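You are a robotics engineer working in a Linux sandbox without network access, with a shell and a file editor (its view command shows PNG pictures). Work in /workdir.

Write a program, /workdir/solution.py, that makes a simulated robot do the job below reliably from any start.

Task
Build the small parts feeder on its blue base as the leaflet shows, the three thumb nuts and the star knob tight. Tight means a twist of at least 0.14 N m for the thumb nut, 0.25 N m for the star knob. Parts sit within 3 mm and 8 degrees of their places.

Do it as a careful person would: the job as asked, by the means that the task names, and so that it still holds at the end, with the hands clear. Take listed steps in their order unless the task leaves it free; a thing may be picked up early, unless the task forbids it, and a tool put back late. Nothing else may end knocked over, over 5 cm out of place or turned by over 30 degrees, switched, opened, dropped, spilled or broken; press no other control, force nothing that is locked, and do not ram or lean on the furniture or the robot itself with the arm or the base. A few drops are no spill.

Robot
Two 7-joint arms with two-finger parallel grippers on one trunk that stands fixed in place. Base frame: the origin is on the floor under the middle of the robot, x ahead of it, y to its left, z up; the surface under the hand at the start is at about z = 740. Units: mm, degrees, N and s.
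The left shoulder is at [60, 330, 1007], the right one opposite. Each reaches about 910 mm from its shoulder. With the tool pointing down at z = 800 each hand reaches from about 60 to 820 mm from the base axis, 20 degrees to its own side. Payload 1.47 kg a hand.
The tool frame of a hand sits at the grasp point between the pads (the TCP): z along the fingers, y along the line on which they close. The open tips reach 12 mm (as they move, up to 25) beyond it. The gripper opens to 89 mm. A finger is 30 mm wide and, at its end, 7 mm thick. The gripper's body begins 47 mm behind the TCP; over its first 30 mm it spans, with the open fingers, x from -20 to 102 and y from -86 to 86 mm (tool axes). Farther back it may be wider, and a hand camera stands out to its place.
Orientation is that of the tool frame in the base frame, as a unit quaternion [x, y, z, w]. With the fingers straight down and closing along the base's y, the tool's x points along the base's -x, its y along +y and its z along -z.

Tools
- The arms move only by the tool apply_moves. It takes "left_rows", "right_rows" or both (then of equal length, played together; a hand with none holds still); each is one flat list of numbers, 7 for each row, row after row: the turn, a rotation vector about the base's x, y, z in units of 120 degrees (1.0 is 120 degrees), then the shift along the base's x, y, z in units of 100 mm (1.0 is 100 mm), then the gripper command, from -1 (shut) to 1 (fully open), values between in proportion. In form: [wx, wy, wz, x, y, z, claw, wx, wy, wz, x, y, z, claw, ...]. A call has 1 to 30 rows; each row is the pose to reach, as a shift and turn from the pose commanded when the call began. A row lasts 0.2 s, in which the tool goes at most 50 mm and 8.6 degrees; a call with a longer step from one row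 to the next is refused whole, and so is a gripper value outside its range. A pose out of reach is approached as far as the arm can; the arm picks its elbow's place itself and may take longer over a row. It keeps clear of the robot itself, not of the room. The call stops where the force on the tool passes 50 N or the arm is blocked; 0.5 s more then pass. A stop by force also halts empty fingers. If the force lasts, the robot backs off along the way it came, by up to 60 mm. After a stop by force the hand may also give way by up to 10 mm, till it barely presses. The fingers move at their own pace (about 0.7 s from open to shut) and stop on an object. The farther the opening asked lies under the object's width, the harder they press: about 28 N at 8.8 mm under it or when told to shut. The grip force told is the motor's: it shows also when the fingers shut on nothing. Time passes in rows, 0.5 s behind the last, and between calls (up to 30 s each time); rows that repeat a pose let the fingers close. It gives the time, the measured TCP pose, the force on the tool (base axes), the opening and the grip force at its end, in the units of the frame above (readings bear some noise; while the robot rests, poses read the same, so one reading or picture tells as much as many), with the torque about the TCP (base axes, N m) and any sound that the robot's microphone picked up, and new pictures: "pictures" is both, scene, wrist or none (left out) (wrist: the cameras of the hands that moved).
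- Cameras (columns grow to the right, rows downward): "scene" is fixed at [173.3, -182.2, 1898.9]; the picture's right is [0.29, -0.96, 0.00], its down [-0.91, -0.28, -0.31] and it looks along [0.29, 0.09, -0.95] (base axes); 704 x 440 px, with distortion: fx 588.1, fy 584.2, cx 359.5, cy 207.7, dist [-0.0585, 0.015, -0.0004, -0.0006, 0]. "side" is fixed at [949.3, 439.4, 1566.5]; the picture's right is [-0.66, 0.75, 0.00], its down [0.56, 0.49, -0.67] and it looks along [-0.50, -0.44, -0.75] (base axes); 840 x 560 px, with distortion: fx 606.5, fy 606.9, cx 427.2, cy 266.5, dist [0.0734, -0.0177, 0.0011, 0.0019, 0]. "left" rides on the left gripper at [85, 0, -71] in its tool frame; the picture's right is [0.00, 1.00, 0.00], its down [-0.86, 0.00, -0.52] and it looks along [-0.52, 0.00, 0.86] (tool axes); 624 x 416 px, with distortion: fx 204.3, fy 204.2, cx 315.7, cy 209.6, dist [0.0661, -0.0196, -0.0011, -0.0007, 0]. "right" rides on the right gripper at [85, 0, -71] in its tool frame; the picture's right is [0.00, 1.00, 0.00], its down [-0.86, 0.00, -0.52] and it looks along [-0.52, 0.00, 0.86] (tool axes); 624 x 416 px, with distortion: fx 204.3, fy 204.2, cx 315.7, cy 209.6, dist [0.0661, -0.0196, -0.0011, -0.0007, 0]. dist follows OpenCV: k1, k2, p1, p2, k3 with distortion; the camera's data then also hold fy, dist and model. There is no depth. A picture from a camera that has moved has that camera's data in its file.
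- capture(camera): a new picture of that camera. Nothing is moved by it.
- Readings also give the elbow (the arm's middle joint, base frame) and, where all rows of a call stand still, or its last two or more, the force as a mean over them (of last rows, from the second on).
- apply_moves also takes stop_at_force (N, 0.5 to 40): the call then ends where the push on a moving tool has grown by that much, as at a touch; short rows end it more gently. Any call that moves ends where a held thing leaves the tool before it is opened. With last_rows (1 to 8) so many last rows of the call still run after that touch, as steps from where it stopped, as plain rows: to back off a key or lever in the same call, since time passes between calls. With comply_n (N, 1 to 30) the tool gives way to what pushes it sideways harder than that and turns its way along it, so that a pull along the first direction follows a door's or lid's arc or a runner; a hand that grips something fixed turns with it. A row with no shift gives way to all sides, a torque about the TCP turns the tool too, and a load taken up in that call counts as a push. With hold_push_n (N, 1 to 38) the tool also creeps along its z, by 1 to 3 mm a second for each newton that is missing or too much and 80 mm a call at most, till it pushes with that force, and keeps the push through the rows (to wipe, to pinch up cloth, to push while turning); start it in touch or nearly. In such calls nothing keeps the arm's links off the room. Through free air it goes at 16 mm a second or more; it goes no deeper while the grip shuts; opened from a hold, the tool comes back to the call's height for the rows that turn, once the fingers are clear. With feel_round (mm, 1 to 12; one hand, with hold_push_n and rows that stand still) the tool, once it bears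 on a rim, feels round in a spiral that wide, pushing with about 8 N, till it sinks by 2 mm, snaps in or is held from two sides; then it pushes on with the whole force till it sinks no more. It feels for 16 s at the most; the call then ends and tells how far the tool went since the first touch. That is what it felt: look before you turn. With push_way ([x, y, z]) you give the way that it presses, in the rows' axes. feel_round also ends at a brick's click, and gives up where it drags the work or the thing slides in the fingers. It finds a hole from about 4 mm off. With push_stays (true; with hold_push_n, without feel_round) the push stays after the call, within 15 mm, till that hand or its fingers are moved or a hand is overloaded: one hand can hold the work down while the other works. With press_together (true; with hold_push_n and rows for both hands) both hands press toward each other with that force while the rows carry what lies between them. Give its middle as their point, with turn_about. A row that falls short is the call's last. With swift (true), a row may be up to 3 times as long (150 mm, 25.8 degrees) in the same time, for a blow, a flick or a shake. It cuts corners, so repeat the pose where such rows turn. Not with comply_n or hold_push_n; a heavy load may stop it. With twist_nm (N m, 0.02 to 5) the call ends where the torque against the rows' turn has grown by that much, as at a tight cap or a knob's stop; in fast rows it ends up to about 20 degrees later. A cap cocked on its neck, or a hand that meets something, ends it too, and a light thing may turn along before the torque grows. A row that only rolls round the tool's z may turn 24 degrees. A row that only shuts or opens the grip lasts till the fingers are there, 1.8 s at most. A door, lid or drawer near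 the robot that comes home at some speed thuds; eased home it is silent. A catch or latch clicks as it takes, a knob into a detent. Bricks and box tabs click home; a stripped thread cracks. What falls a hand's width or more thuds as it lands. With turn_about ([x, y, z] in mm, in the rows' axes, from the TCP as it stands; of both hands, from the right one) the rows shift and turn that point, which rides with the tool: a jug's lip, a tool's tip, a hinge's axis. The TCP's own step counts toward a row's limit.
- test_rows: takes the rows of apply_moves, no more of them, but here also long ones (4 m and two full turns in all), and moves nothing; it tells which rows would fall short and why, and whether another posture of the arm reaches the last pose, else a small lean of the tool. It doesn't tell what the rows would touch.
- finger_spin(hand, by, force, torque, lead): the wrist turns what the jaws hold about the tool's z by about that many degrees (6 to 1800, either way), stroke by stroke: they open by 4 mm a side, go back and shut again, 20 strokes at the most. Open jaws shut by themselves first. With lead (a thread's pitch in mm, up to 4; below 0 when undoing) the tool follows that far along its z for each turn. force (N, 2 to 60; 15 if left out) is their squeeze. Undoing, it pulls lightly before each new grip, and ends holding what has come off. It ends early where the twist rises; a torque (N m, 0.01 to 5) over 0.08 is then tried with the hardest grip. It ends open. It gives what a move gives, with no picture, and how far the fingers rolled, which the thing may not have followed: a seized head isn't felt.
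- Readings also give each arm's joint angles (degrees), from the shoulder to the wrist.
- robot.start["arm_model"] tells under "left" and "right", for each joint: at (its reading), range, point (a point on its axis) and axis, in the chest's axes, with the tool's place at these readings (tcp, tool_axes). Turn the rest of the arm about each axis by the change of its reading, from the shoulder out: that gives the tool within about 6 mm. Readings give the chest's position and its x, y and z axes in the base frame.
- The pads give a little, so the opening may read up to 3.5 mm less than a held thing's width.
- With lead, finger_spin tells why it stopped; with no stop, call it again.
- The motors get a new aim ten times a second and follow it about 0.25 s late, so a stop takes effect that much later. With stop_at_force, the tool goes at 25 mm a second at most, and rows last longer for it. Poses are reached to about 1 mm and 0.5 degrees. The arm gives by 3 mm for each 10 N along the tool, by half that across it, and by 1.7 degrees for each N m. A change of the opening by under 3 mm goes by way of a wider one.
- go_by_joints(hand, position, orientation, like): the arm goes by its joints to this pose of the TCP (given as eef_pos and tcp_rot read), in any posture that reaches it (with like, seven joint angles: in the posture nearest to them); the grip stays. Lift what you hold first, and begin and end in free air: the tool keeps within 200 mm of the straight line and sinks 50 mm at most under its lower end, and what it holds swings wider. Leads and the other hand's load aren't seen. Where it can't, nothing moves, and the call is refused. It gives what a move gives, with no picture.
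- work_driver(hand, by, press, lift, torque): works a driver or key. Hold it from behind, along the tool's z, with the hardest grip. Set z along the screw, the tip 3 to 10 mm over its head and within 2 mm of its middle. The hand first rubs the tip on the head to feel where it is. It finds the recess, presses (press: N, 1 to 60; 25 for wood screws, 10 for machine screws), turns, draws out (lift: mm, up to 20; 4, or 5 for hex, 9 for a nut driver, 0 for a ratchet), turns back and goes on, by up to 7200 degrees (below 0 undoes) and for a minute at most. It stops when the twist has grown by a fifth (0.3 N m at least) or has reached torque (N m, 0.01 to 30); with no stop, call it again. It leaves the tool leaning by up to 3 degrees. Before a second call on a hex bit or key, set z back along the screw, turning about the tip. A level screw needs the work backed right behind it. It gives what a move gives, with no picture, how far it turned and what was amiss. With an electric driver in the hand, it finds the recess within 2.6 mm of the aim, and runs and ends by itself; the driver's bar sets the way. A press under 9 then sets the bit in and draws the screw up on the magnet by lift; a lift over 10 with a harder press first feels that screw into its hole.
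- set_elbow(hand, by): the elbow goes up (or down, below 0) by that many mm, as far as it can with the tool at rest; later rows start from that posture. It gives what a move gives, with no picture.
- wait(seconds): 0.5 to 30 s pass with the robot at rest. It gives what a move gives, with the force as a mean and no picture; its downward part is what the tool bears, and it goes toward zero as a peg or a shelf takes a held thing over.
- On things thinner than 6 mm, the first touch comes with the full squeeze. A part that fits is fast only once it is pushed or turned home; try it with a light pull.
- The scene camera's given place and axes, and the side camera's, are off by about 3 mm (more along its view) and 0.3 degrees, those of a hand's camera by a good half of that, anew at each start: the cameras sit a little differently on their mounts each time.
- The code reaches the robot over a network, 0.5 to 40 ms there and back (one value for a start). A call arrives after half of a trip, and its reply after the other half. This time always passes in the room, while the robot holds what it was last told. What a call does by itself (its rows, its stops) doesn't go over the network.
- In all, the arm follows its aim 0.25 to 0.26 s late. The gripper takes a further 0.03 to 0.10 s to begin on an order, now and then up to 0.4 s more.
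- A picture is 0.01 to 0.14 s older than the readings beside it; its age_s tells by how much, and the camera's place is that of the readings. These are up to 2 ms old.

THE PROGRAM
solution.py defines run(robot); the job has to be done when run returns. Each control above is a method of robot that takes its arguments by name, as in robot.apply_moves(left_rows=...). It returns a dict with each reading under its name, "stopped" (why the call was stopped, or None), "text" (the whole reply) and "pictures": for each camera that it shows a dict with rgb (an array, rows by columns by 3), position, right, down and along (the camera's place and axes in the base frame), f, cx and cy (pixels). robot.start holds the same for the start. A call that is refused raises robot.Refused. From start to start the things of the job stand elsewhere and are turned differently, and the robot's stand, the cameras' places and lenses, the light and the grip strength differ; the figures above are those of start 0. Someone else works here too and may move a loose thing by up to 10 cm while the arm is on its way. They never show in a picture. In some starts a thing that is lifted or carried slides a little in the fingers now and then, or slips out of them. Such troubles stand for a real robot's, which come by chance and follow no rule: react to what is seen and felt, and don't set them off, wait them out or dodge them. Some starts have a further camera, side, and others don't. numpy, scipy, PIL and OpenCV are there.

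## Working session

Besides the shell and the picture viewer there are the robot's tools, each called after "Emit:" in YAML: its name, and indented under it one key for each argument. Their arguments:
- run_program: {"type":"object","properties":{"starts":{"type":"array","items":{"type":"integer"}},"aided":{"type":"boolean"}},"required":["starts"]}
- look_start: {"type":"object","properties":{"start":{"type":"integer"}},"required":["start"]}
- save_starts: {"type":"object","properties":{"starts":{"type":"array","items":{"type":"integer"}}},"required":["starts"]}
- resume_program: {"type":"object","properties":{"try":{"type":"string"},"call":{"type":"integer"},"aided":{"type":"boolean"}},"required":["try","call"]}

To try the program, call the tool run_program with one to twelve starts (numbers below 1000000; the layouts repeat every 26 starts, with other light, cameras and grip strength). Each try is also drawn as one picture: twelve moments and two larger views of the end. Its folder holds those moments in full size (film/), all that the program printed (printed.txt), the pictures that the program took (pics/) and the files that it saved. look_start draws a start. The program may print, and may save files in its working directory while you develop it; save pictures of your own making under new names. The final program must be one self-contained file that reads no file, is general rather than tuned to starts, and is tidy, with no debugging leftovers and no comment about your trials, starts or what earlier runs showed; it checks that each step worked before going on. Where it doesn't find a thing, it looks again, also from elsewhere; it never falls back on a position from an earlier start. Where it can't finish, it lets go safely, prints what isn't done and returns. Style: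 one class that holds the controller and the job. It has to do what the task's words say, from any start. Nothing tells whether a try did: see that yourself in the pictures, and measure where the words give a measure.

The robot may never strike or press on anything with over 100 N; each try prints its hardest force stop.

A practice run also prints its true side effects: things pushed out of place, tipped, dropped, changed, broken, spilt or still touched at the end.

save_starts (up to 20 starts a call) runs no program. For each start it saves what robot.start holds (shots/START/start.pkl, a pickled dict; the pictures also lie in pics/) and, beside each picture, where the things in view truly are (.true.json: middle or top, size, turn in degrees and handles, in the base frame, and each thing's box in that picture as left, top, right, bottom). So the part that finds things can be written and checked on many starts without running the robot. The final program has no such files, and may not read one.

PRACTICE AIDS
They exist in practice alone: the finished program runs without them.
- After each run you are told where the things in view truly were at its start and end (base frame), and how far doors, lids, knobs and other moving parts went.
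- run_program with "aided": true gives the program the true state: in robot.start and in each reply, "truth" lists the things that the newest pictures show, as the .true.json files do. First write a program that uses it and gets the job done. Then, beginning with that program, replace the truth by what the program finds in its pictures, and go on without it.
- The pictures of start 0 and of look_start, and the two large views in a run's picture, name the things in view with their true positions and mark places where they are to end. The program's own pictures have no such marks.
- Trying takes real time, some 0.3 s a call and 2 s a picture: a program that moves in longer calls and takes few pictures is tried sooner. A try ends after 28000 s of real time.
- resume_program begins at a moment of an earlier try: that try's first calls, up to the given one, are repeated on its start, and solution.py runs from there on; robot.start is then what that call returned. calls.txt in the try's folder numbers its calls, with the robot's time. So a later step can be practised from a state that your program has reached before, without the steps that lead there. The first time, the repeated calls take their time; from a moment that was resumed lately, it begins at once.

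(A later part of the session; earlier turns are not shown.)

```bash
cd /workdir && cat src/c_camera.py src/d_search.py
```

```text
# ---------------------------------------------------------------- pictures

FAINT_EDGE = 0.015
STORED = 8000
BINS = np.array([24, 48, 56])
FINE_COLOUR = np.array([3, 0.25, 0.15], np.float32)
COLOUR_SPAN = np.arcsinh(np.array([(-2.6, -1.8, -1.6), (0.9, 1.0, 1.0)], np.float32) / FINE_COLOUR)


def colour_votes():
    """For each material and colour bin, how much that colour speaks for it (1) or against it (-1).
    The bins are finest near the table's colour; bin 0 is for pixels that show the robot."""
    axes = [middles(low, high, (high - low) / count)[0] for low, high, count in zip(*COLOUR_SPAN, BINS)]
    colours = np.sinh(np.stack(np.meshgrid(*axes, indexing="ij"), -1).reshape(-1, 3)) * FINE_COLOUR
    density = []
    for row in COLOURS.values():
        spread = np.zeros((3, 3))
        spread[np.tril_indices(3)] = row[3:9]
        misfit = norm((colours - row[:3]) @ inverse(spread).T) ** 2
        density.append((1 + misfit / 5) ** -4 / np.linalg.det(spread))
    shares = np.array([row[9] for row in COLOURS.values()])
    anything = shares @ density / shares.sum() + 0.2
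    votes = np.tanh(np.log(np.array(density) / anything) / 2)
    return np.c_[np.zeros(len(votes)), votes].astype(np.float32)


VOTES = colour_votes()


def project(view, points):
    """The columns, rows and depths at which a view shows points of the base frame."""
    x, y, z = np.moveaxis((points - view.pose[:3, 3]) @ (view.pose[:3, :3] @ view.lens.T), -1, 0)
    depth = np.maximum(z, 1)
    return x / depth, y / depth, depth


def sample(image, columns, rows, method=cv2.INTER_NEAREST):
    """An image's values at the pixels; zero outside it."""
    if columns.size == 0:
        return np.zeros(columns.shape + image.shape[2:], image.dtype)
    tables = (np.asarray(table, np.float32).reshape(-1, columns.shape[-1]) for table in (columns, rows))
    return cv2.remap(image, *tables, method).reshape(columns.shape + image.shape[2:])


def bare_view(camera, picture):
    """A picture freed from its distortion, with its lens and place."""
    axes = Rotation.from_matrix(np.array([picture[key] for key in ("right", "down", "along")]).T).as_matrix()
    given, rgb = frame(axes, picture["position"]), picture["rgb"]
    lens = np.array([(picture["f"], 0, picture["cx"]), (0, picture.get("fy", picture["f"]), picture["cy"]), (0, 0, 1)])
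    tables = cv2.initUndistortRectifyMap(lens, np.array(picture.get("dist", [0] * 5), float), None, lens, rgb.shape[1::-1], cv2.CV_32F)
    return Record(camera=camera, given=given, pose=given, lens=lens, focal=lens[0, 0],
                  rgb=cv2.remap(rgb, *tables, cv2.INTER_LANCZOS4, borderMode=cv2.BORDER_REPLICATE),
                  free=cv2.remap(np.ones(rgb.shape[:2], np.uint8), *tables, cv2.INTER_NEAREST))


def grid_over(area, step, height=0):
    return np.stack(np.meshgrid(*(np.arange(a, b + 0.1, step) for a, b in np.transpose(area)), [height]), -1)[:, :, 0]


def table_colour(view):
    """The colour of the table top as this camera shows it."""
    colours = sample(view.rgb, *project(view, grid_over([(280, -450), (750, 450)], 8, TABLE))[:2]).reshape(-1, 3).astype(float)
    colours = colours[colours[:, 1] > 50]
    warmth = colours[:, 0] / (colours[:, 2] + 1)
    return np.median(colours[warmth > np.percentile(warmth, 55)], 0)


def uncovered(view, solids):
    """1 where none of the solids shows in the picture, else 0."""
    size = view.free.shape[::-1]
    grid = grid_over([(1.5, 1.5), size], 4, 1)
    far = apply(view.pose, unit(grid.reshape(-1, 3) @ inverse(view.lens).T) * 2000)
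    covered = hidden(solids, far, view.pose[:3, 3], shrink=-1).reshape(grid.shape[:2])
    return 1 - cv2.resize(covered.astype(np.uint8), size, interpolation=cv2.INTER_NEAREST)


def develop(view, table):
    """Replace a view's pixels by colour bins, light, gradients and an edge field, leaving out what the robot covers.
    Colours are brightness, redness and blueness against the table's, as logarithms."""
    view.free *= uncovered(view, view.covers)
    smooth = cv2.GaussianBlur(view.rgb.astype(np.float32), (0, 0), 0.6) / table.astype(np.float32)
    red, green, blue = cv2.split(np.log(smooth + np.float32(0.05)))
    bins = [np.clip((np.arcsinh(feature / fine) - low) / (high - low) * int(count), 0, int(count) - 1).astype(np.uint16)
            for feature, fine, low, high, count in zip((green, red - green, blue - green), FINE_COLOUR, *COLOUR_SPAN, BINS)]
    view.bins = (1 + (bins[0] * int(BINS[1]) + bins[1]) * int(BINS[2]) + bins[2]) * view.free
    light = sum(cv2.split(smooth)) / 3
    level = cv2.blur(light, (9, 9))[..., None] + 0.2
    dx, dy = (cv2.Sobel(smooth, -1, i, 1 - i, scale=1 / 8) / level for i in (1, 0))
    cosine, sine = (dot(dx, dx) - dot(dy, dy)) / 3, dot(dx, dy) * 2 / 3
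    strength = np.sqrt(cv2.magnitude(cosine, sine)) + 1e-6
    crisp = (strength - cv2.blur(cv2.erode(strength, np.ones((5, 5))), (5, 5))).clip(0) ** 2
    gain = view.free * crisp / (crisp + FAINT_EDGE ** 2) / cv2.dilate(strength, np.ones((3, 3))) ** 2
    view.dx, view.dy, field = ((part * STORED).astype(np.int16) for part in (dx, dy, cv2.merge([cosine * gain, sine * gain])))
    view.fields, view.light, view.rgb = {0: field}, (120 * light).clip(0, 255).astype(np.uint8) * view.free, None
    return view


def edge_field(view, columns, rows, blur):
    """At pixels: edge strength times the cosine and sine of twice its direction, spread over about blur pixels."""
    sigma = 0 if blur < 0.85 else 2 ** round(np.log2(blur))
    shrink = max(sigma, 1)
    if sigma not in view.fields:
        field = cv2.GaussianBlur(view.fields[0].astype(np.float32), (0, 0), sigma)[::shrink, ::shrink] * (1 + sigma ** 2) ** 0.5
        view.fields[sigma] = (field / np.maximum(norm(field)[..., None] / (0.6 * STORED), 1)).astype(np.int16)
    return sample(view.fields[sigma], columns / shrink, rows / shrink, cv2.INTER_LINEAR) * np.float32(1 / STORED)


def find_edges(view, points, directions, reach):
    """For points on a model's edges: the picture's normal there, the way along it to the
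    nearest edge that runs alike, and how sure that is. Reach is in pixels."""
    pixels = np.array(project(view, points)[:2])
    tangent = unit((np.array(project(view, points + directions)[:2]) - pixels).T).T
    normal = np.array([-tangent[1], tangent[0]])
    offsets = np.linspace(-2 * reach - 1, 2 * reach + 1, 8 + 2 * round(2.5 * reach))
    probes = (pixels[..., None] + normal[..., None] * offsets).astype(np.float32)
    dx, dy = (sample(image, *probes, cv2.INTER_CUBIC if reach < 2 else cv2.INTER_LINEAR) for image in (view.dx, view.dy))
    across, along = (norm(dx * x + dy * y) for x, y in np.float32([normal, tangent])[..., None, None] / STORED)
    left, middle, right = across[:, :-2], across[:, 1:-1], across[:, 2:]
    peak = (middle >= left) & (middle > right)
    fine = offsets[1:-1] + (offsets[1] - offsets[0]) * peak * (right - left) / (2 * np.maximum(2 * middle - left - right, 1e-9))
    strength = np.maximum(middle - 2 * along[:, 1:-1], 0) * peak * sample(view.free, *probes)[:, 1:-1]
    weight = strength / (strength + 3 * FAINT_EDGE) * np.exp(-0.5 * (fine / reach) ** 2)
    best = np.arange(len(points)), weight.argmax(1)
    return normal.T, fine[best], weight[best]


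def refine(model, start, views, reaches, leeway, blockers=(), mounts=None, pivot=None):
    """Fit a model's pose to the edges in the views, searching so many mm from them round by round.
    Leeway is how far it is expected to lie from the start (mm and degrees in the axes of the
    pivot, by default its centre). Given the cameras' mounts, it corrects these as well."""
    cameras = sorted({view.camera for view in views}) if mounts else []
    prior = 1 / np.r_[leeway, [2, 2, 4, 0.25, 0.25, 0.25] * len(cameras)] ** 2
    pivot, total = pose(*model.centre) if pivot is None else pivot, np.zeros(len(prior))
    for round_, reach in enumerate(reaches):
        place = start @ pivot @ twist(total[:6]) @ inverse(pivot)
        if round_ % 3 == 0:
            shown = [seen_edges(model, apply(inverse(place), view.pose[:3, 3]), blockers, place) for view in views]
        normal_matrix, pull = np.diag(prior), -prior * total
        for view, edges in zip(views, shown):
            stride = 1 + len(edges) // 250 * int(reach > 1)
            edges = edges[::stride]
            points = apply(place, edges[:, :3])
            local = apply(inverse(view.pose), points)
            depth = np.maximum(local[:, 2:], 20)
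            scale = view.focal / depth.mean() if len(depth) else 1
            pixels = np.clip(reach * scale, 0.7, 6)
            normal, miss, weight = find_edges(view, points, edges[:, 3:6] @ place[:3, :3].T, pixels)
            slope = np.c_[normal, -dot(normal, local[:, :2]) / depth[:, 0]] * view.focal / depth
            own = slope @ view.pose[:3, :3].T @ (place @ pivot)[:3, :3]
            jacobian = np.zeros((len(points), len(prior)))
            jacobian[:, :6] = np.c_[own, np.radians(np.cross(apply(inverse(pivot), edges[:, :3]), own))]
            if cameras:
                first = 6 + 6 * cameras.index(view.camera)
                jacobian[:, first:first + 6] = -np.c_[slope, np.radians(np.cross(local, slope))]
            weight = weight * stride * np.minimum(edges[:, 6] * scale / 3, 1) / (1 + (2 * miss / pixels) ** 2)
            normal_matrix += jacobian.T @ (jacobian * weight[:, None])
            pull += jacobian.T @ (miss * weight)
        total += np.linalg.solve(normal_matrix, pull)
        for view in views if cameras else ():
            first = 6 + 6 * cameras.index(view.camera)
            view.pose = view.given @ mounts[view.camera] @ twist(total[first:first + 6])
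    for camera, change in zip(cameras, total[6:].reshape(-1, 6)):
        mounts[camera] = mounts[camera] @ twist(change)
    return start @ pivot @ twist(total[:6]) @ inverse(pivot)


# ---------------------------------------------------------------- finding a model in pictures

SPIRAL = np.arange(160)
DIRECTIONS = (turn(2, 137.508 * SPIRAL) @ turn(1, np.degrees(np.arccos(1 - (SPIRAL + 0.5) / 80))))[:, :, 2]
BENCH = np.array([(170, -680), (980, 680)])
CHANCE_EDGE = 0.12
ROUND = range(0, 360, 30)


def draw_evenly(rows, weights, count):
    """So many rows, picked in proportion to the weights."""
    marks = (np.arange(count) * 0.618034 + 0.3) % 1 * weights.sum()
    return rows[np.searchsorted(np.cumsum(weights), marks)] if len(rows) else np.zeros((count, rows.shape[1]))


def surface_points(model, count):
    return draw_evenly(model.surface[:, :3], model.surface[:, 6], count)


def homogeneous(vectors, last):
    return np.vstack([vectors.T, np.full(len(vectors), last)]).astype(np.float32)


def sketch(model, eye, count, blockers=(), place=pose()):
    """Samples of what an eye sees of a model: surface points, edge points and edge directions; the
    surface points' materials; and the whole area and length that the samples stand for."""
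    edges, surface = seen_edges(model, eye, blockers, place), seen_surface(model, eye, blockers, place)
    length = edges[:, 6] * np.sqrt(1.000001 - dot(edges[:, 3:6], unit(eye - edges[:, :3])) ** 2)
    area = surface[:, 6] * dot(surface[:, 3:6], unit(eye - surface[:, :3]))
    edges, surface = draw_evenly(edges, length, count), draw_evenly(surface, area, count)
    samples = np.array([homogeneous(surface[:, :3], 1), homogeneous(edges[:, :3], 1), homogeneous(edges[:, 3:6], 0)])
    return samples, surface[:, 7].astype(np.int32), np.array([area.sum(), length.sum()])


def aspects(model):
    """The model's sketches from all directions, and their mean area and length."""
    if not model.aspects:
        sketches = [sketch(model, model.centre + way * (300 + model.radius), 64) for way in DIRECTIONS]
        samples, materials, sizes = map(np.array, zip(*sketches))
        model.aspects = samples, materials, sizes, sizes.mean(0)
    return model.aspects


def in_picture(view, poses, samples):
    """Homogeneous picture coordinates of groups of samples, for each pose."""
    return np.moveaxis((view.lens @ inverse(view.pose)[:3] @ poses).astype(np.float32)[:, None] @ samples, 0, 2)


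def edge_match(view, points, directions, blur):
    """For each pose, how strongly the picture shows the sampled edges within blur pixels."""
    columns, rows = points[:2] / np.maximum(points[2], 1)
    x, y = directions[0] - columns * directions[2], directions[1] - rows * directions[2]
    field = edge_field(view, columns, rows, blur)
    return ((field[..., 0] * (y * y - x * x) - 2 * field[..., 1] * x * y) / (x * x + y * y + 1e-6)).mean(1)


def placed(poses, points):
    """Points of a model at each of many poses."""
    return points @ poses[:, :3, :3].transpose(0, 2, 1) + poses[:, None, :3, 3]


def hole_match(model, view, poses):
    """For each pose, how much darker than their rims those of the model's holes look that face the camera."""
    total = 0
    for place, radius in model.holes:
        points = placed(poses, np.vstack([place[:3, 3], polygon(1.7 * radius, 0, 8, place)[1:]]))
        light = sample(view.light, *project(view, points)[:2], cv2.INTER_LINEAR) + 15.0
        contrast = np.tanh(3 * np.log(np.sort(light[:, 1:])[:, 1] / light[:, 0])).clip(-0.2) * (light.min(1) > 15)
        facing = dot(poses[:, :3, :3] @ place[:3, 2], unit(view.pose[:3, 3] - points[:, 0]))
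        total += contrast * (2 * facing).clip(0, 1) / len(model.holes)
    return total


def evidence(model, view, poses, samples, materials, sizes, blur):
    """How well a view bears out a sketch at each pose, and how much of the model it shows."""
    surface, points, directions = in_picture(view, poses, samples)
    scale = view.focal / max(surface[2].mean(), 60)
    bins = sample(view.bins, *surface[:2] / np.maximum(surface[2], 1))
    area, length = np.transpose(sizes / aspects(model)[3]) * min(scale, 1.2) ** 2
    colour, shown = VOTES.take(materials * VOTES.shape[1] + bins).mean(1), (bins > 0).mean(1)
    lines = edge_match(view, points, directions, blur * scale) - CHANCE_EDGE * shown
    holes = hole_match(model, view, poses) if blur < 2.5 else 0
    return 2 * lines * length + (colour + holes) * area, shown * area


def rate(model, poses, views, blur, count=64):
    """The evidence for each of many poses; edges may be about blur mm off."""
    samples, materials, sizes, _ = aspects(model)
    total, centres = np.zeros(len(poses)), poses[:, :3, :3] @ model.centre + poses[:, :3, 3]
    for view in views:
        columns, rows, depth = project(view, centres)
        margin, (height, width) = model.radius * view.focal / depth / 2, view.free.shape
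        inside = np.flatnonzero((np.minimum(columns, rows) > -margin) & (np.maximum(columns - width, rows - height) < margin) & (depth > 40))
        for first in range(0, len(inside), 600):
            chosen = inside[first:first + 600]
            way = (view.pose[:3, 3] - centres[chosen])[:, None] @ poses[chosen, :3, :3]
            side = (way[:, 0] @ DIRECTIONS.T).argmax(1)
            total[chosen] += evidence(model, view, poses[chosen], samples[side, ..., :count], materials[side, :count], sizes[side], blur)[0]
    return total


def judge(model, place, views, blockers=(), blur=0.3):
    """The evidence for one pose with all that hides it taken into account, and how much of it shows."""
    total = np.zeros(2)
    for view in views:
        seen = sketch(model, apply(inverse(place), view.pose[:3, 3]), 256, blockers, place)
        total += np.ravel(evidence(model, view, place[None], *seen, blur))
    return total


def surrounded(model, place, views):
    """How much the table round a thing has the thing's own colour."""
    around = pose(*apply(place, model.centre)[:2], TABLE)
    grid = polygon(model.radius + 8, 0, 32, around)[None]
    return colour_layer(views, model.mark, grid).clip(0).mean() if model.mark else 0


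def nearest_views(views, point, count):
    """The views that show a point largest."""
    views = [view for view in views if sample(view.free, *project(view, point[None])[:2])[0]]
    return sorted(views, key=lambda view: norm(view.pose[:3, 3] - point) / view.focal)[:count]


def spread_over(rotations, anchor, spots):
    """All poses with one of the rotations that put a point of the model at one of the spots."""
    poses = np.tile(np.eye(4, dtype=np.float32), (len(rotations), len(spots), 1, 1))
    poses[..., :3, :3] = rotations[:, None]
    poses[..., :3, 3] = spots - (rotations @ anchor)[:, None]
    return poses.reshape(-1, 4, 4)


def lowest(model, poses):
    """The height of the model's lowest point at each pose."""
    return (poses[..., 2, :3] @ model.corners.T).min(-1) + poses[..., 2, 3]


def distinct(model, poses, scores, count, apart):
    """The best poses that lie so many mm apart from each other."""
    order = np.argsort(scores)[:-4000:-1]
    probes = model.centre + np.eye(3)[0 if model.period in (360, None) else 2:] * model.radius * 0.6
    marks = placed(poses[order], np.vstack([model.centre, probes]))
    chosen, left = [], np.ones(len(order), bool)
    while left.any() and len(chosen) < count:
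        chosen.append(left.argmax())
        left &= norm(marks - marks[chosen[-1]]).max(1) > apart
    return poses[order[chosen]].astype(float)


def climb(model, seeds, views, blurs, freedom, floor=None):
    """Improve poses by rounds of small random changes. Freedom weighs shifts and turns in the base's axes."""
    random = np.random.default_rng(0)
    for blur in blurs:
        size = blur * np.asarray(freedom) * np.repeat([0.8, 70 / model.radius], 3)
        changes = np.array([np.eye(4)] + [twist(vector) for vector in random.normal(size=(47, 6)) * size])
        centres = placed(seeds, model.centre[None])
        trials = changes @ seeds[:, None]
        trials[..., :3, 3] += centres - (changes[:, :3, :3] @ centres[..., None])[..., 0]
        if floor is not None:
            trials[..., 2, 3] += np.maximum(floor - lowest(model, trials), 0)
        scores = rate(model, trials.reshape(-1, 4, 4), views, blur).reshape(len(seeds), -1)
        seeds = trials[np.arange(len(seeds)), scores.argmax(1)]
    return seeds, scores.max(1)


def colour_layer(views, material, grid):
    """How far the views agree that the points of a grid have a material's colour."""
    votes, weights = 0, 0.3
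    for view in views:
        columns, rows, depth = project(view, grid)
        bins = sample(view.bins, columns, rows)
        weight = np.minimum(view.focal / depth, 1) * (bins > 0)
        votes, weights = votes + weight * VOTES[MATERIALS.index(material), bins].clip(-0.3), weights + weight
    return cv2.GaussianBlur(votes / weights, (0, 0), 1.5)


def table_span(views):
    """The near right and the far left corner of the table."""
    grid = grid_over(BENCH, 5, TABLE)
    bare = cv2.morphologyEx((colour_layer(views, "table", grid) > 0.05).astype(np.uint8), cv2.MORPH_OPEN, np.ones((5, 5)))
    xs, ys = grid[0, bare.mean(0) > 0.2, 0], grid[bare.mean(1) > 0.2, 0, 1]
    return np.array([(xs.min(), ys.min()), (xs.max(), ys.max())])


def attitudes(model, tumbled):
    """Rotations to try for a thing that rests on a level surface, or for one that may lean or lie any way."""
    step = min(900 / model.radius, 22.5)
    if model.period is None:
        return turn(2, middles(-12, 12, step)[0])
    if not tumbled:
        return np.vstack([turn(2, middles(0, 360 if pitch % 180 else model.period or 1, step)[0]) @ turn(1, pitch)
                          for pitch in model.rests])
    leans = [turn(1, a) for a in range(0, 181 if model.period < 360 else 360, 30 if model.period else 45)]
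    leans += [turn(0, a) for a in (60, 90, 120, -60, -90, -120) if model.period >= 180]
    return np.array([turn(2, yaw) @ rotation for yaw in middles(0, 360, step)[0] for rotation in leans])


def anchor_of(model):
    """The point of a model that is searched for: the middle of its marking colour, or its centre."""
    if not model.mark:
        return model.centre
    marked = model.surface[model.surface[:, 7] == MATERIALS.index(model.mark)]
    return np.average(marked[:, :3], 0, marked[:, 6])


def likely_spots(model, views, area, others, count, heights=(0,)):
    """The likeliest places for a model's anchor, if it rests at one of the heights above the table."""
    anchor = anchor_of(model)
    if model.mark:
        levels = np.unique(np.add.outer(heights, range(6, 50, 8)) // 8 * 8 + 6)
        grids = np.array([grid_over(area, 3, TABLE + level) for level in levels])
        layers = [colour_layer(views, model.mark, grid) for grid in grids]
        layers = np.array([layer - cv2.blur(layer, (35, 35)).clip(0) for layer in layers])
        marked = grids[layers > 0.02]
        gaps = distance(others, marked)
        layers[layers > 0.02] *= (gaps > 1) & (np.minimum(gaps, marked[:, 2] - TABLE) < 50)
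        best = layers.max(0)
        peaks = (layers == best) & (best == cv2.dilate(best, np.ones((9, 9)))) & (best > 0.02)
        spots = grids[peaks][np.argsort(-layers[peaks])]
    else:
        step = np.clip(model.radius / 9, 4, 14)
        grid = np.vstack([grid_over(area, step, TABLE + anchor[2] + z).reshape(-1, 3) for z in heights])
        grid = grid[np.minimum(distance(others, grid), grid[:, 2] - TABLE) < anchor[2] + 20]
        fixture = model.period is None
        poses = spread_over(attitudes(model, False)[::2] if fixture else np.eye(3)[None], anchor, grid)
        probes = placed(poses, surface_points(model, int(model.radius / 10)))
        inside = distance(others, probes.reshape(-1, 3)).reshape(len(poses), -1) < (4 if fixture else -1)
        poses = poses[inside.mean(1) < 0.15]
        seeds = distinct(model, poses, rate(model, poses, views, step * 0.4, 40 if fixture else 16), 40 + 4 * count, 2 * step)
        seeds, scores = climb(model, seeds, views, step * np.array([0.5, 0.3]), (1, 1, 0, 0, 0, fixture))
        poses = distinct(model, seeds, scores, count, model.radius / 3)
        spots = poses[:, :3, :3] @ anchor + poses[:, :3, 3]
    return spots[distance(others, spots) > -1][:count]


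def best_along(model, place, views, moves, count):
    """Of a series of turns or slides, those at which the few features that tell them apart match best."""
    edges, surface = model.edges, model.surface
    way = unit(apply(inverse(moves[0]) @ moves[1], edges[:, :3]) - edges[:, :3])
    edges = draw_evenly(edges, edges[:, 6] * (np.abs(dot(way, edges[:, 3:6])) < 0.9) * (norm(edges[:, 7:10]) == 0), 150)
    boxes = [s for s in model.solids if s.kind == "box" and s.drawn]
    surface = surface[(surface[:, 5] > 0.9) & (distance(boxes, surface[:, :3]) < 0.1)]
    samples = np.array([homogeneous(edges[:, :3], 1), homogeneous(edges[:, 3:6], 0)])
    poses, total = place @ np.array(moves), 0
    for view in views:
        scale = view.focal / norm(view.pose[:3, 3] - apply(place, model.centre))
        match = edge_match(view, *in_picture(view, poses, samples), scale * model.radius ** 0.5 / 8) + hole_match(model, view, poses)
        if len(surface) and model.period:
            bins = sample(view.bins, *project(view, placed(poses, surface[:, :3]))[:2])
            match += 0.3 * VOTES[surface[:, 7].astype(int), bins].mean(1)
        total += min(scale, 1.2) ** 2 * match
    return distinct(model, poses, total, count, 8)


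def off_rest(model, place):
    """How far a pose leans from the nearest pitch at which the model can rest."""
    return min((lean(place) - pitch for pitch in model.rests), key=abs)


def polish(model, place, views, blockers, tumbled):
    """Refine a loose thing's pose, and set it at a resting pitch if it is near one."""
    reaches = (12, 8, 6, 4) * (model.period is None) + (3, 2, 1.5, 1, 0.7)
    if tumbled:
        place = refine(model, place, views, reaches, (8, 8, 8, 15, 15, 0.01 if model.period == 0 else 15), blockers)
    if abs(off_rest(model, place)) > min(9, 200 / model.radius):
        return place
    pitch = lean(place) - off_rest(model, place)
    rotation = swing(place[:3, 2], turn(2, bearing(place[:3, 2])) @ turn(1, pitch)[:, 2]) @ place[:3, :3]
    place = frame(rotation, apply(place, model.centre)) @ pose(*-model.centre)
    leeway = (8, 8, 0.3 if model.period is None else 8, 0.3, 0.3, 0.01 if model.period == 0 and abs(rotation[2, 2]) > 0.99 else 15)
    return refine(model, place, views, reaches, leeway, blockers, pivot=frame(rotation.T, model.centre))


def floating(model, place, others):
    """How far a pose lies above the table or the broad solid that would bear it, or below that; 5 mm at the most."""
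    points = apply(place, model.corners)
    low, drops = points[:, 2].min(), np.linspace(-5, 5, 41)
    feet = points[points[:, 2] < low + 1.5] - drops[:, None, None] * (0, 0, 1)
    inside = distance([s for s in others if s.size[1] > 5], feet.reshape(-1, 3)).reshape(len(drops), -1) < 0
    borne = (inside.mean(1) > 0.25) | (low - drops < TABLE) | (drops == 5)
    return 0 if borne[0] and low > TABLE + 9 else drops[borne.argmax()]


def overlap(model, place, others):
    """The share of a model that lies inside other solids."""
    rows = draw_evenly(model.surface, model.surface[:, 6], 80)
    return (distance(others, apply(place, rows[:, :3] - rows[:, 3:6])) < 0).mean()


def doubt(model, place, others):
    """What speaks against a pose by itself: it floats, is sunk into its ground or into another thing, or leans where it could rest."""
    leaning = (abs(off_rest(model, place)) > 2) * (0.05 if len(model.rests) == 1 else 0.25)
    upside_down = 0.1 * (lean(place) > 120 and model.period > 0)
    sunk = 5 * max(overlap(model, place, others) - 0.3, 0)
    return max(abs(floating(model, place, others)) - 0.7, 0) * 1.6 / model.radius + leaning + upside_down + sunk


def placings(model, spot, step, tumbled):
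    """Poses to try with a model's anchor near a spot."""
    window = np.outer((-1, 1), (1, 1)) * step * (1 + (model.radius > 35))
    poses = spread_over(attitudes(model, tumbled), anchor_of(model), spot + grid_over(window, step, 0).reshape(-1, 3))
    poses[:, 2, 3] += (TABLE - lowest(model, poses)).clip(0)
    return poses


def scattered(model, place, count):
    """Poses in which a part may have come to lean near a pose; a third of them lie farther off."""
    random, wide = np.random.default_rng(0), np.arange(count)[:, None] % 3 == 0
    spins = Rotation.from_rotvec(random.normal(size=(count, 3)) * (13, 13, 12) * (1 + 1.5 * wide), degrees=True)
    poses = spread_over(spins.as_matrix() @ place[:3, :3], model.centre, apply(place, [model.centre]))
    poses[:, :3, 3] += random.uniform(-1, 1, (count, 3)) * (1, 1, 0.65) * (3 + 0.3 * model.radius) * (1 + 0.6 * wide)
    return poses


def candidates(model, spot, views, others, tumbled, last=None):
    """A few refined poses that match well with the model's anchor near a spot, or near its last pose."""
    anchor, step, small = anchor_of(model), np.clip(model.radius / 7, 4, 12), model.radius < 60
    if last is None:
        poses, count = placings(model, spot, step, tumbled), 3 if tumbled else 1 + len(model.rests)
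        rough, samples, blurs = 0.5, 24, (0.5, 0.4, 0.3, 0.2)
    else:
        poses, count = scattered(model, last, int(500 * model.radius)), 3 if small else 12
        rough, samples, blurs = 0.33, 64, (0.42, 0.33, 0.25, 0.17, 0.12)
    seeds = distinct(model, poses, rate(model, poses, views, step * rough, samples), 5 * count, step * 1.2)
    seeds, scores = climb(model, seeds, views, step * np.array(blurs), (1, 1, small or tumbled, tumbled, tumbled, 1), TABLE - 1)
    places = [polish(model, seed, views, others, tumbled) for seed in distinct(model, seeds, scores, count, 3)]
    if model.period is None:
        for way in ((0, 1), (1, 0)):
            slides = [pose(*np.multiply(way, length)) for length in range(-200, 200, 2)]
            places += [polish(model, best_along(model, place, views, slides, 1)[0], views, others, False) for place in places[-2:]]
    elif model.mark:
        flip = pose(*anchor, roll=180) @ pose(*-anchor)
        places += [polish(model, place @ flip, views, others, tumbled) for place in places[:2] if tumbled or len(model.rests) > 1]
    elif model.period:
        turns = [pose(yaw=angle) for angle in range(model.period)]
        places.sort(key=lambda place: -judge(model, place, views, others)[0] if tumbled else 0)
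        places += [polish(model, turned, views, others, tumbled)
                   for place, count in zip(places, (3, 1)) for turned in best_along(model, place, views, turns, count)]
    return places


def likeliest(model, places, views, others):
    """The pose that the views bear out best, and how well they agree with it."""
    ratings = np.array([judge(model, place, views, others) for place in places])
    doubts = np.array([doubt(model, place, others) for place in places])
    best = np.argmax(ratings[:, 0] - doubts * ratings[:, 1].max())
    total, shown = ratings[best]
    return places[best], total / (shown + 0.3) - doubts[best] - surrounded(model, places[best], views)


def find_at(model, spot, views, others, last=None):
    """The best pose for a model whose anchor is near a spot, and how well the pictures agree with it.
    Given its last known pose, this is tried too, and even a large part is allowed to lean."""
    views = nearest_views(views, spot, 7 if model.period is not None else 16)
    places = candidates(model, spot, views, others, False)
    if model.mark or last is not None:
        places += candidates(model, spot, views, others, True, None if model.mark else last)
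    if last is not None:
        places.append(polish(model, last, views, others, abs(off_rest(model, last)) > 2))
    return likeliest(model, places, views, others)
```

```bash
cd /workdir && cat src/e_job.py src/m_motion.py
```

```text
# ---------------------------------------------------------------- grips and steps

QUARTERS = range(0, 360, 90)
PITCHES = range(-180, 180, 15)


def pinch(point, width, yaw, depth, pitch=0, shift=0, cost=0, fits=False, roll=0):
    """A tool pose in a part's frame. The pads close on a point, with the tips so deep beyond it and their
    middle shifted aside. Only a grip that fits is used to put the part into the feeder."""
    tool = pose(*point, yaw=yaw, roll=roll) @ pose(pitch=pitch) @ DOWN @ pose(x=shift, z=depth - tip_depth(width))
    return Record(pose=tool, point=np.array(point, float), width=width, yaw=yaw, fits=fits, cost=cost + (shift / 10) ** 2)


def from_above(point, width, yaws, depths, shifts=(0,), cost=0, pitches=(0, -12, 12, -25, 25)):
    return [pinch(point, width, yaw, depth, pitch, shift, cost + 0.5 * (depths[0] - depth) + abs(pitch) / 4, True)
            for yaw in yaws for depth in depths for shift in shifts for pitch in pitches]


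def from_all_sides(point, width, yaws, depths=(9, 6, 4), cost=0):
    return [pinch(point, width, yaw, depth, pitch, shift, cost + 0.4 * (depths[0] - depth))
            for yaw in yaws for depth in depths for pitch in PITCHES for shift in (0, -6, 6, -11, 11)]


def when_lying(point, width, yaws, roll=0):
    """Shallow grips for drawing a lying part out of a tight place; rolled by 90 degrees, they close on its ends."""
    return [pinch(point, width, yaw, depth, pitch, shift, 3 - 0.4 * depth, roll=roll)
            for yaw in yaws for depth in (5, 2, -0.5) for pitch in PITCHES[::2] for shift in (0, -6, 6, -11, 11)]


def by_a_corner(point, width):
    """Slanted grips for a thin part that lies close under something; a corner of each pad takes hold."""
    return [pinch(point, width, yaw, 0.4, pitch, np.sign(pitch) * (PAD - 0.5), abs(pitch) / 15)
            for yaw in range(0, 360, 15) for pitch in (-52, -45, -37, -30, -15, 15, 30, 45)]


def by_the_rim(radius, height, wall, bearings, depths):
    return [grip for angle in bearings for grip in from_above(
        turn(2, angle) @ (radius, 0, height), wall, (angle + 90, angle - 90), depths)]


def tool_grips(reach, height):
    """Grips for a track tool whose arm ends so far from its body's middle, at that height."""
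    return (from_above((0, 0, 28), 18, (0,), (8, 4.5), (4.5, 8)) + from_above((0, 0, 28), 18, (180,), (8, 4.5), (-4.5, -8))
            + from_all_sides((0, 0, 24), 18, (0, 180)) + from_all_sides(((reach - 9) / 2, 0, height), reach + 9, (90, 270), cost=1)
            + when_lying((0, 0, 17), 34, (0, 180), 90) + when_lying((0, 0, 4), 18, (90, 270)))


def part(grips, entry, sure, short=0, push=0, leans=(0,), **thread):
    """How a part is handled. Entry is the height above its seat at which it meets its counterpart, and
    short the height at which a thread or the fingers stop it. Sure is the match that confirms it in close
    pictures, push the force that seats it, and leans are those at which it may be let go on the table.
    A threaded part also has its tight twist, and the squeeze and the opening with which it is run down."""
    return Record(grips=grips, entry=entry, sure=sure, short=short, push=push, leans=leans, thread=thread)


PARTS = {
    "feeder base": part([], entry=0, sure=0.6),
    "magnet coil": part(
        from_above((0, 0, 60), 20, (0, 180), (5.5, 2)) + from_above((0, 0, 60), 26.6, (90, 270), (5.5, 2), cost=1)
        + from_all_sides((0, 0, 11), 35.4, (0, 180)) + from_all_sides((0, 0, 11), 43.4, (90, 270)),
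        entry=10, sure=0.5, push=10),
    "spring pack": part(
        from_above((7.2, 0, 63), 22, (0, 180), (9, 5), (0, -6, 6)) + from_above((7.2, 0, 63), 20, (90, 270), (6,), cost=1)
        + from_all_sides((7.2, 0, 63), 22, (0, 180)) + from_all_sides((7.2, 0, 63), 20, (90, 270))
        + when_lying((0, 0, 8), 33, (90, 270)) + when_lying((7.2, 0, 63), 20, (90, 270)),
        entry=10, sure=0.25, push=10),
    "drive plate": part(
        from_above((0, 0, 22), 41.5, ROUND, (9, 7)) + from_all_sides((0, 0, 22), 41.5, ROUND, (6,)),
        entry=19, sure=1.1, push=10),
    "thumb nut": part(
        from_above((0, 0, 9), 19, ROUND, (3, 1.5), pitches=(0,)) + from_all_sides((0, 0, 9), 19, ROUND, (6, 4))
        + when_lying((0, 0, 7.4), 14.7, (0, 180), 90) + when_lying((0, 0, 9), 19, QUARTERS),
        entry=12, sure=0.75, short=8, leans=(0, 15, 90, 105), tight=0.14, squeeze=10, opening=27),
    "drive cover": part(by_the_rim(80.7, 79, 3.5, ROUND, (8,)), entry=10, sure=0.7, short=7),
    "feeder bowl": part(by_the_rim(80, 29, 4, (*range(60, 160, 20), 207, 270, 335), (15, 11, 7, 1)), entry=4.5, sure=0.9),
    "centre cone": part(
        from_above((0, 0, 5), 54, ROUND, (3, 0)) + from_all_sides((0, 0, 6.5), 54, ROUND, (7, 3)),
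        entry=37, sure=0.9, push=6, leans=(0, 15, 90, 105)),
    "clamp washer": part(
        from_above((0, 0, 1.5), 27.8, ROUND, (4.5, 1), (0, -6, 6)) + by_a_corner((0, 0, 1.5), 27.8),
        entry=19, sure=0.4, short=4),
    "star knob": part(
        from_above((0, 0, 23), 37.8, range(0, 360, 60), (8,), pitches=(0,)) + from_all_sides((0, 0, 23), 37.8, range(0, 360, 60)),
        entry=16, sure=0.35, short=12.5, leans=(0, 90, 105), tight=0.25, squeeze=4.5, opening=50),
    "light gate": part(tool_grips(34.2, 25), entry=16, sure=0.6, push=15),
    "air jet": part(tool_grips(25.5, 26), entry=16, sure=0.6, push=15),
    "track wiper": part(tool_grips(27, 22), entry=16, sure=0.6, push=15),
}
# The leaflet's steps: each part, the thing that carries it, and its seat in that thing's frame.
STEPS = [Record(name=name, carrier=carrier, seat=seat) for name, carrier, seats in (
    ("magnet coil", "feeder base", [pose(z=24)]),
    ("spring pack", "feeder base", [raised(pocket, 24) for pocket in POCKETS]),
    ("drive plate", "feeder base", [pose(z=94)]),
    ("thumb nut", "drive plate", [raised(pocket @ STUD, 7) for pocket in POCKETS]),
    ("drive cover", "feeder base", [pose(z=24)]),
    ("feeder bowl", "drive plate", [pose(z=34)]),
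    ("centre cone", "feeder bowl", [pose(z=4)]),
    ("clamp washer", "feeder bowl", [pose(z=22)]),
    ("star knob", "feeder bowl", [pose(z=25)]),
    *((name, "feeder bowl", [raised(LUGS[name], 24) @ pose(yaw=180)]) for name in LUGS)) for seat in seats]
SEARCH_ORDER = ["drive cover", "feeder bowl", "drive plate", "holders", "magnet coil", "spring pack", "light gate",
                "track wiper", "air jet", "thumb nut", "centre cone", "star knob", "clamp washer"]
WASHER_POST = pose(z=16)


def facing_out(x, y, z, tilt=0):
    """A tool pose with the camera on the far side, the fingers tilted away from the robot."""
    return pose(x, y, z, pitch=-tilt) @ pose(yaw=180) @ DOWN


def pressing(force):
    """The options for rows that keep a downward push."""
    return dict(hold_push_n=force, push_way=[0, 0, -1])


def new_thing(name, place, quality):
    """A thing in the room. Its pose is stale while it is lost; it is checked if it has had a close look
    since anything was last picked up; its step is set once it is built in."""
    return Record(name=name, model=SHAPES[name], pose=place, quality=quality, lost=False, checked=False,
                  step=None, grip=None, taken=None, grasp=None)


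def alike(model, place):
    """The poses in which a model looks as it does at a pose."""
    return [place @ pose(yaw=angle) for angle in range(0, 360, model.period or 30)]


def nearest_alike(model, place, other):
    """Of all poses in which a model looks as it does at a pose, the one nearest to another."""
    yaw = bearing(place[:3, :2].T @ other[:3, 0])
    return place @ pose(yaw=round(yaw / model.period) * model.period if model.period else yaw)


def grounded(model, place):
    """A pose set down on the table or a holder, if it is within a picture's error of that."""
    gaps = TABLE + np.array([0, 8, 16]) - lowest(model, place)
    return raised(place, gaps[np.abs(gaps) < 2.5].sum())


def squared(model, place):
    """A pose that looks the same, with a round thing's y axis level."""
    return place @ pose(yaw=bearing(place[2, :2])) if model.period == 0 and 9 < lean(place) < 171 else place


def flattened(place):
    """A pose at the origin, turned the shortest way until one of its axes is plumb."""
    axis = place[:3, np.abs(place[2, :3]).argmax()]
    return frame(swing(axis, (0, 0, np.sign(axis[2]))) @ place[:3, :3], (0, 0, 0))


def workable(tool):
    """Whether the fingers point downward and close along a nearly level line."""
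    return tool[2, 2] < -0.17 and abs(tool[2, 1]) < 0.6


def free_roll(hand, joints, tool, opening, cloud):
    """The least and the greatest roll that an open hand can make at a pose, 150 degrees apart at the most."""
    points = apply(inverse(tool), cloud.data[norm(cloud.data - tool[:3, 3]) < 250])

    def free(roll):
        return abs(joints[6] + SIDE[hand] * roll) < 165 and finger_room(opening, points @ turn(2, roll)) > 3

    low, high = (way * len(list(itertools.takewhile(free, way * np.arange(1, 16)))) for way in (-10, 10))
    low = max(low, min(-70, high - 150))
    return low, min(high, low + 150)


def cheaper(best, pickup, leave, goal, fits, extra=0):
    """The better of a move and a new one, which takes a thing by that pickup and leaves it at the goal."""
    if leave is None:
        return best
    cost = pickup.cost + leave.cost + extra + np.abs(leave.joints - pickup.take.joints).max() / 150
    return best if best and best.cost <= cost else Record(**{**vars(pickup), "cost": cost}, leave=leave, goal=goal, fits=fits)


def vantages(hand, point, reach):
    """Tool poses whose camera has a point well in its picture from about so far off, and a cost for each."""
    outward = bearing(point - SHOULDER[hand])
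    rotations = [(turn(2, outward) @ turn(1, -tilt) @ turn(2, yaw) @ DOWN[:3, :3], tilt)
                 for tilt in (0, 20, 40) for yaw in range(0, 360, 45)]
    ways = [turn(2, outward + angle) @ turn(1, slant)[:, 2] for slant in (15, 30, 45) for angle in ROUND]
    return [(frame(rotation, point + way * reach * far - rotation @ HAND_CAMERA[:3, 3]), tilt / 30 + 4 * (far - 1))
            for rotation, tilt in rotations for way in ways for far in (1, 1.25, 1.6, 2.1)
            if way @ rotation @ HAND_CAMERA[:3, 2] < -0.85]


class FeederBuilder:
    """Looks, plans and moves; build() does the job."""

    def __init__(self, robot):
        self.robot, self.reading = robot, dict(robot.start)
        self.aim = {hand: self.tool(hand) for hand in HANDS}
        self.claw = dict.fromkeys(HANDS, OPEN)
        self.mounts = {camera: np.eye(4) for camera in robot.start["pictures"]}
        self.tints = {}
        self.things, self.failures = [], []
        self.base = self.held = None
        self.hand = HANDS[0]
        self.area, self.shaken = BENCH, False

    # ------------------------------------------------------------ moving

    def note(self, reply):
        """Take in a reply's readings. A thing that has left the hand interrupts the work."""
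        self.reading.update(reply)
        if self.held and ("left the tool" in str(reply["stopped"]) or not self.holding(self.held.grip)):
            thing, self.held, self.aim[self.hand] = self.held, None, self.tool()
            self.lose(thing, self.tool() @ thing.grasp)
            raise InterruptedError(f"the {thing.name} slipped out")
        return reply

    def holding(self, grip):
        return max(grip.width - 4, 1.2) < self.opening() < grip.width + 5

    def tool(self, hand=None):
        """The measured pose of a TCP, by default the working hand's."""
        hand = hand or self.hand
        return frame(Rotation.from_quat(self.reading[f"{hand}_tcp_rot"]).as_matrix(), self.reading[f"{hand}_eef_pos"])

    def joints(self, hand=None):
        return np.array(self.reading[f"{hand or self.hand}_joint angles"])

    def opening(self, hand=None):
        return float(np.clip(self.reading[f"{hand or self.hand}_opening"], 0, OPEN))

    def send(self, path, **options):
        """Play a list of tool poses. True if the tool got to the last one."""
        hand = self.hand
        for first in range(0, len(path), 30):
            rows = [[*step[3:] / 120, *step[:3] / 100, 2 * self.claw[hand] / OPEN - 1]
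                    for step in (difference(goal, self.aim[hand]) for goal in path[first:first + 30])]
            reply = self.note(self.robot.apply_moves(**{f"{hand}_rows": np.ravel(rows).tolist()}, **options))
            self.aim[hand] = path[first:first + 30][-1]
            if "hold_push_n" in options:
                self.aim[hand] = self.tool()
            if reply["stopped"] or norm(difference(self.tool(), self.aim[hand])) > 10:
                self.aim[hand] = self.tool()
                return False
        return True

    def glide(self, goal, step=30, **options):
        """Move the tool along a straight line, so many mm a row. True if nothing stopped it."""
        start = self.aim[self.hand]
        change = difference(goal, start)
        count = int(max(norm(change[:3]) / step, norm(change[3:]) / 8)) + 1
        return self.send([between(start, goal, (i + 1) / count) for i in range(count)], **options)

    def shift(self, way, step=30, **options):
        return self.glide(shifted(self.aim[self.hand], way), step, **options)

    def stay(self, rows=1, **options):
        return self.send([self.aim[self.hand]] * rows, **options)

    def set_claw(self, opening):
        self.claw[self.hand] = float(np.clip(opening, 0, OPEN))
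        self.stay()

    def roll_to(self, goal, step, **options):
        """Let the fingers open or shut, then roll the tool to a pose, so many degrees a row. True if nothing stopped it."""
        start = self.aim[self.hand]
        angle = bearing(goal[:3, :2].T @ start[:3, 0])
        rolls = np.linspace(angle - np.clip(angle, -6, 6), 0, int(abs(angle) / step) + 2)
        try:
            return self.send([start] + [goal @ pose(yaw=roll) for roll in rolls], **options)
        except self.robot.Refused:
            self.stay()
            return self.glide(goal, **options)

    def settle(self, goal, tolerance):
        """Correct the tool's place until it reads as at the goal; the joints stick a little."""
        for _ in range(3):
            error = goal[:3, 3] - self.tool()[:3, 3]
            if norm(error) > tolerance and norm(self.reading[f"{self.hand}_wrist_force"]) < 6:
                self.shift(np.clip(0.7 * error, -3, 3))

    def swing_to(self, goal, joints, splits=3):
        """Go to a pose by the joints, in halves if the swing is wide or is refused. True if the hand got there."""
        half = (joints + self.joints()) / 2
        middle, ends = skeleton(self.hand, half)[1], np.array([goal, self.tool()])[:, :3, 3]
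        if norm(middle[:3, 3] - ends.mean(0)) < 140 and middle[2, 3] > ends[:, 2].min() - 30:
            try:
                reply = self.note(self.robot.go_by_joints(
                    hand=self.hand, position=goal[:3, 3].tolist(), like=joints.tolist(),
                    orientation=Rotation.from_matrix(goal[:3, :3]).as_quat().tolist()))
                self.aim[self.hand] = self.tool() if reply["stopped"] else goal
                return not reply["stopped"]
            except self.robot.Refused:
                if np.abs(joints - self.joints()).max() < 20:
                    return self.glide(goal, 10)
        return splits > 0 and self.swing_to(middle, half, splits - 1) and self.swing_to(goal, joints, splits - 1)

    # ------------------------------------------------------------ keeping clear

    def solids(self, *but):
        """The solids of all known things that are not in the hand, but for those given."""
        return [s for thing in self.others(*but) for s in moved(thing.model.solids, thing.pose)]

    def others(self, *but):
        return [thing for thing in self.things if not thing.lost and not any(thing is other for other in (self.held, *but))]

    def cloud(self, *but):
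        """A search tree of points on those things."""
        return cKDTree(np.vstack([np.zeros((1, 3))] + [apply(thing.pose, thing.model.cloud) for thing in self.others(*but)]))

    def load_balls(self):
        """Balls that cover the working hand and what it holds, in the tool frame."""
        balls = hand_balls(self.opening())
        if not self.held:
            return balls
        points = apply(self.held.grasp, self.held.model.cloud)
        points = points[np.unique(points // 12, axis=0, return_index=True)[1]]
        return np.vstack([balls, np.c_[points, np.full(len(points), 7)]])

    def room(self, joints, balls, cloud):
        """The least distance of the working arm, with those balls on its tool, from everything else."""
        bends, tool = skeleton(self.hand, joints)
        load, arm = np.c_[apply(tool, balls[:, :3]), balls[:, 3]], arm_balls(bends)
        other = arm_balls(skeleton(OTHER[self.hand], self.joints(OTHER[self.hand]))[0])
        own = np.vstack([load, arm])
        nearest = np.minimum(cloud.query(own[:, :3], distance_upper_bound=150)[0], own[:, 2] - FLOOR)
        return min(least_gap(np.vstack([load, arm[-5:]]), np.vstack([TRUNK, other])), (nearest - own[:, 3]).min())

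    def free_way(self, stops, balls, cloud):
        """Whether the joints can go evenly through a list of postures. Only near its ends may there be little room."""
        way = np.vstack([np.linspace(start, end, int(np.abs(end - start) @ (12, 10, 8, 9, 4, 5, 2) / 18) + 3)
                         for start, end in zip(stops, stops[1:])])
        tips = np.array([skeleton(self.hand, joints)[1][:3, 3] for joints in way])
        margins = np.full(len(way), 15.0)
        for end in (0, -1):
            room, gone = self.room(way[end], balls, cloud) - 2, norm(tips - tips[end])
            margins = np.min([margins, room + 0.5 * gone, max(room, 2) + 0.1 * gone], 0)
        return all(self.room(joints, balls, cloud) >= margin for joints, margin in zip(way, margins))

    def routes(self, goal):
        """Lists of poses to pass on the way to a goal, the short ones first."""
        here, side = self.aim[self.hand], -SIDE[self.hand]
        top = max(here[2, 3], goal[2, 3])

        def above(place, height, back=0):
            return shifted(place, (*unit(SHOULDER[self.hand] - place[:3, 3])[:2] * back, height - place[2, 3]))

        yield []
        for lift, back in ((20, 0), (70, 0), (70, 50), (140, 0), (140, 80)):
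            first, second = above(here, top + lift, back), above(goal, top + lift, back)
            half, third, thirds = (above(between(here, goal, share), top + lift, back) for share in (1 / 2, 1 / 3, 2 / 3))
            yield from ([first], [second], [half], [first, second], [third, thirds])
        for home in (facing_out(380, 250 * side, 1060), facing_out(450, 330 * side, 1120, 30), PARK[self.hand]):
            first, second = above(here, here[2, 3] + 90, 40), above(goal, goal[2, 3] + 90, 40)
            yield from ([home], [first, home], [home, second], [first, home, second])

    def free_route(self, goal, balls, cloud):
        """The poses and postures of the shortest free route to a goal, or None."""
        end = posture(self.hand, goal)
        for route in self.routes(goal) if end is not None else ():
            even = np.linspace(self.joints(), end, len(route) + 2)
            way = [even[0], *(posture(self.hand, place, like) for place, like in zip(route, even[1:])), end]
            if all(joints is not None for joints in way) and self.free_way(way, balls, cloud):
                return list(zip(route + [goal], way[1:]))
        return None

    def travel(self, goal, tries=3):
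        """Go to a pose through free air, if need be from a little higher and farther out. True if the hand got there."""
        balls, cloud = self.load_balls(), self.cloud()
        for left in reversed(range(tries)):
            route = self.free_route(goal, balls, cloud)
            if route and all(self.swing_to(*stop) for stop in route):
                return True
            if route or left:
                self.shift((30 * (self.tool()[0, 3] < 300), 0, 30), stop_at_force=15)
        return False

    def hover_over(self, place):
        """The lowest pose over another at which the hand and its load are in free air. Beside the
        feeder the way up slants outward, to pass the lugs of its bowl."""
        balls, cloud = self.load_balls(), self.cloud()
        outward = (place - self.base.pose)[:3, 3] * (1, 1, 0)
        beside = 88 < norm(outward) < 170 and place[2, 3] < FLOOR and self.named("feeder bowl")[0].step is not None
        best = (-np.inf, raised(place, 30))
        for slant, height in itertools.product((0.3, 0.15, 0) if beside else (0,), range(30, 260, 12)):
            there = shifted(raised(place, height), unit(outward) * slant * height)
            joints = posture(self.hand, there)
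            room = -np.inf if joints is None else self.room(joints, balls, cloud)
            if room > min(best[0] + 3, 14):
                best = room, there
            if room > 14:
                break
        return best[1]

    def rise(self):
        self.glide(self.hover_over(self.aim[self.hand]))

    def use(self, hand):
        """Let a hand do the work from now on, with the other one out of the way."""
        if hand != self.hand:
            self.park()
            self.hand = hand

    def park(self):
        if norm(self.aim[self.hand][:3, 3] - PARK[self.hand][:3, 3]) > 5 and not self.travel(PARK[self.hand]):
            raise RuntimeError(f"the {self.hand} hand finds no free way back")
```

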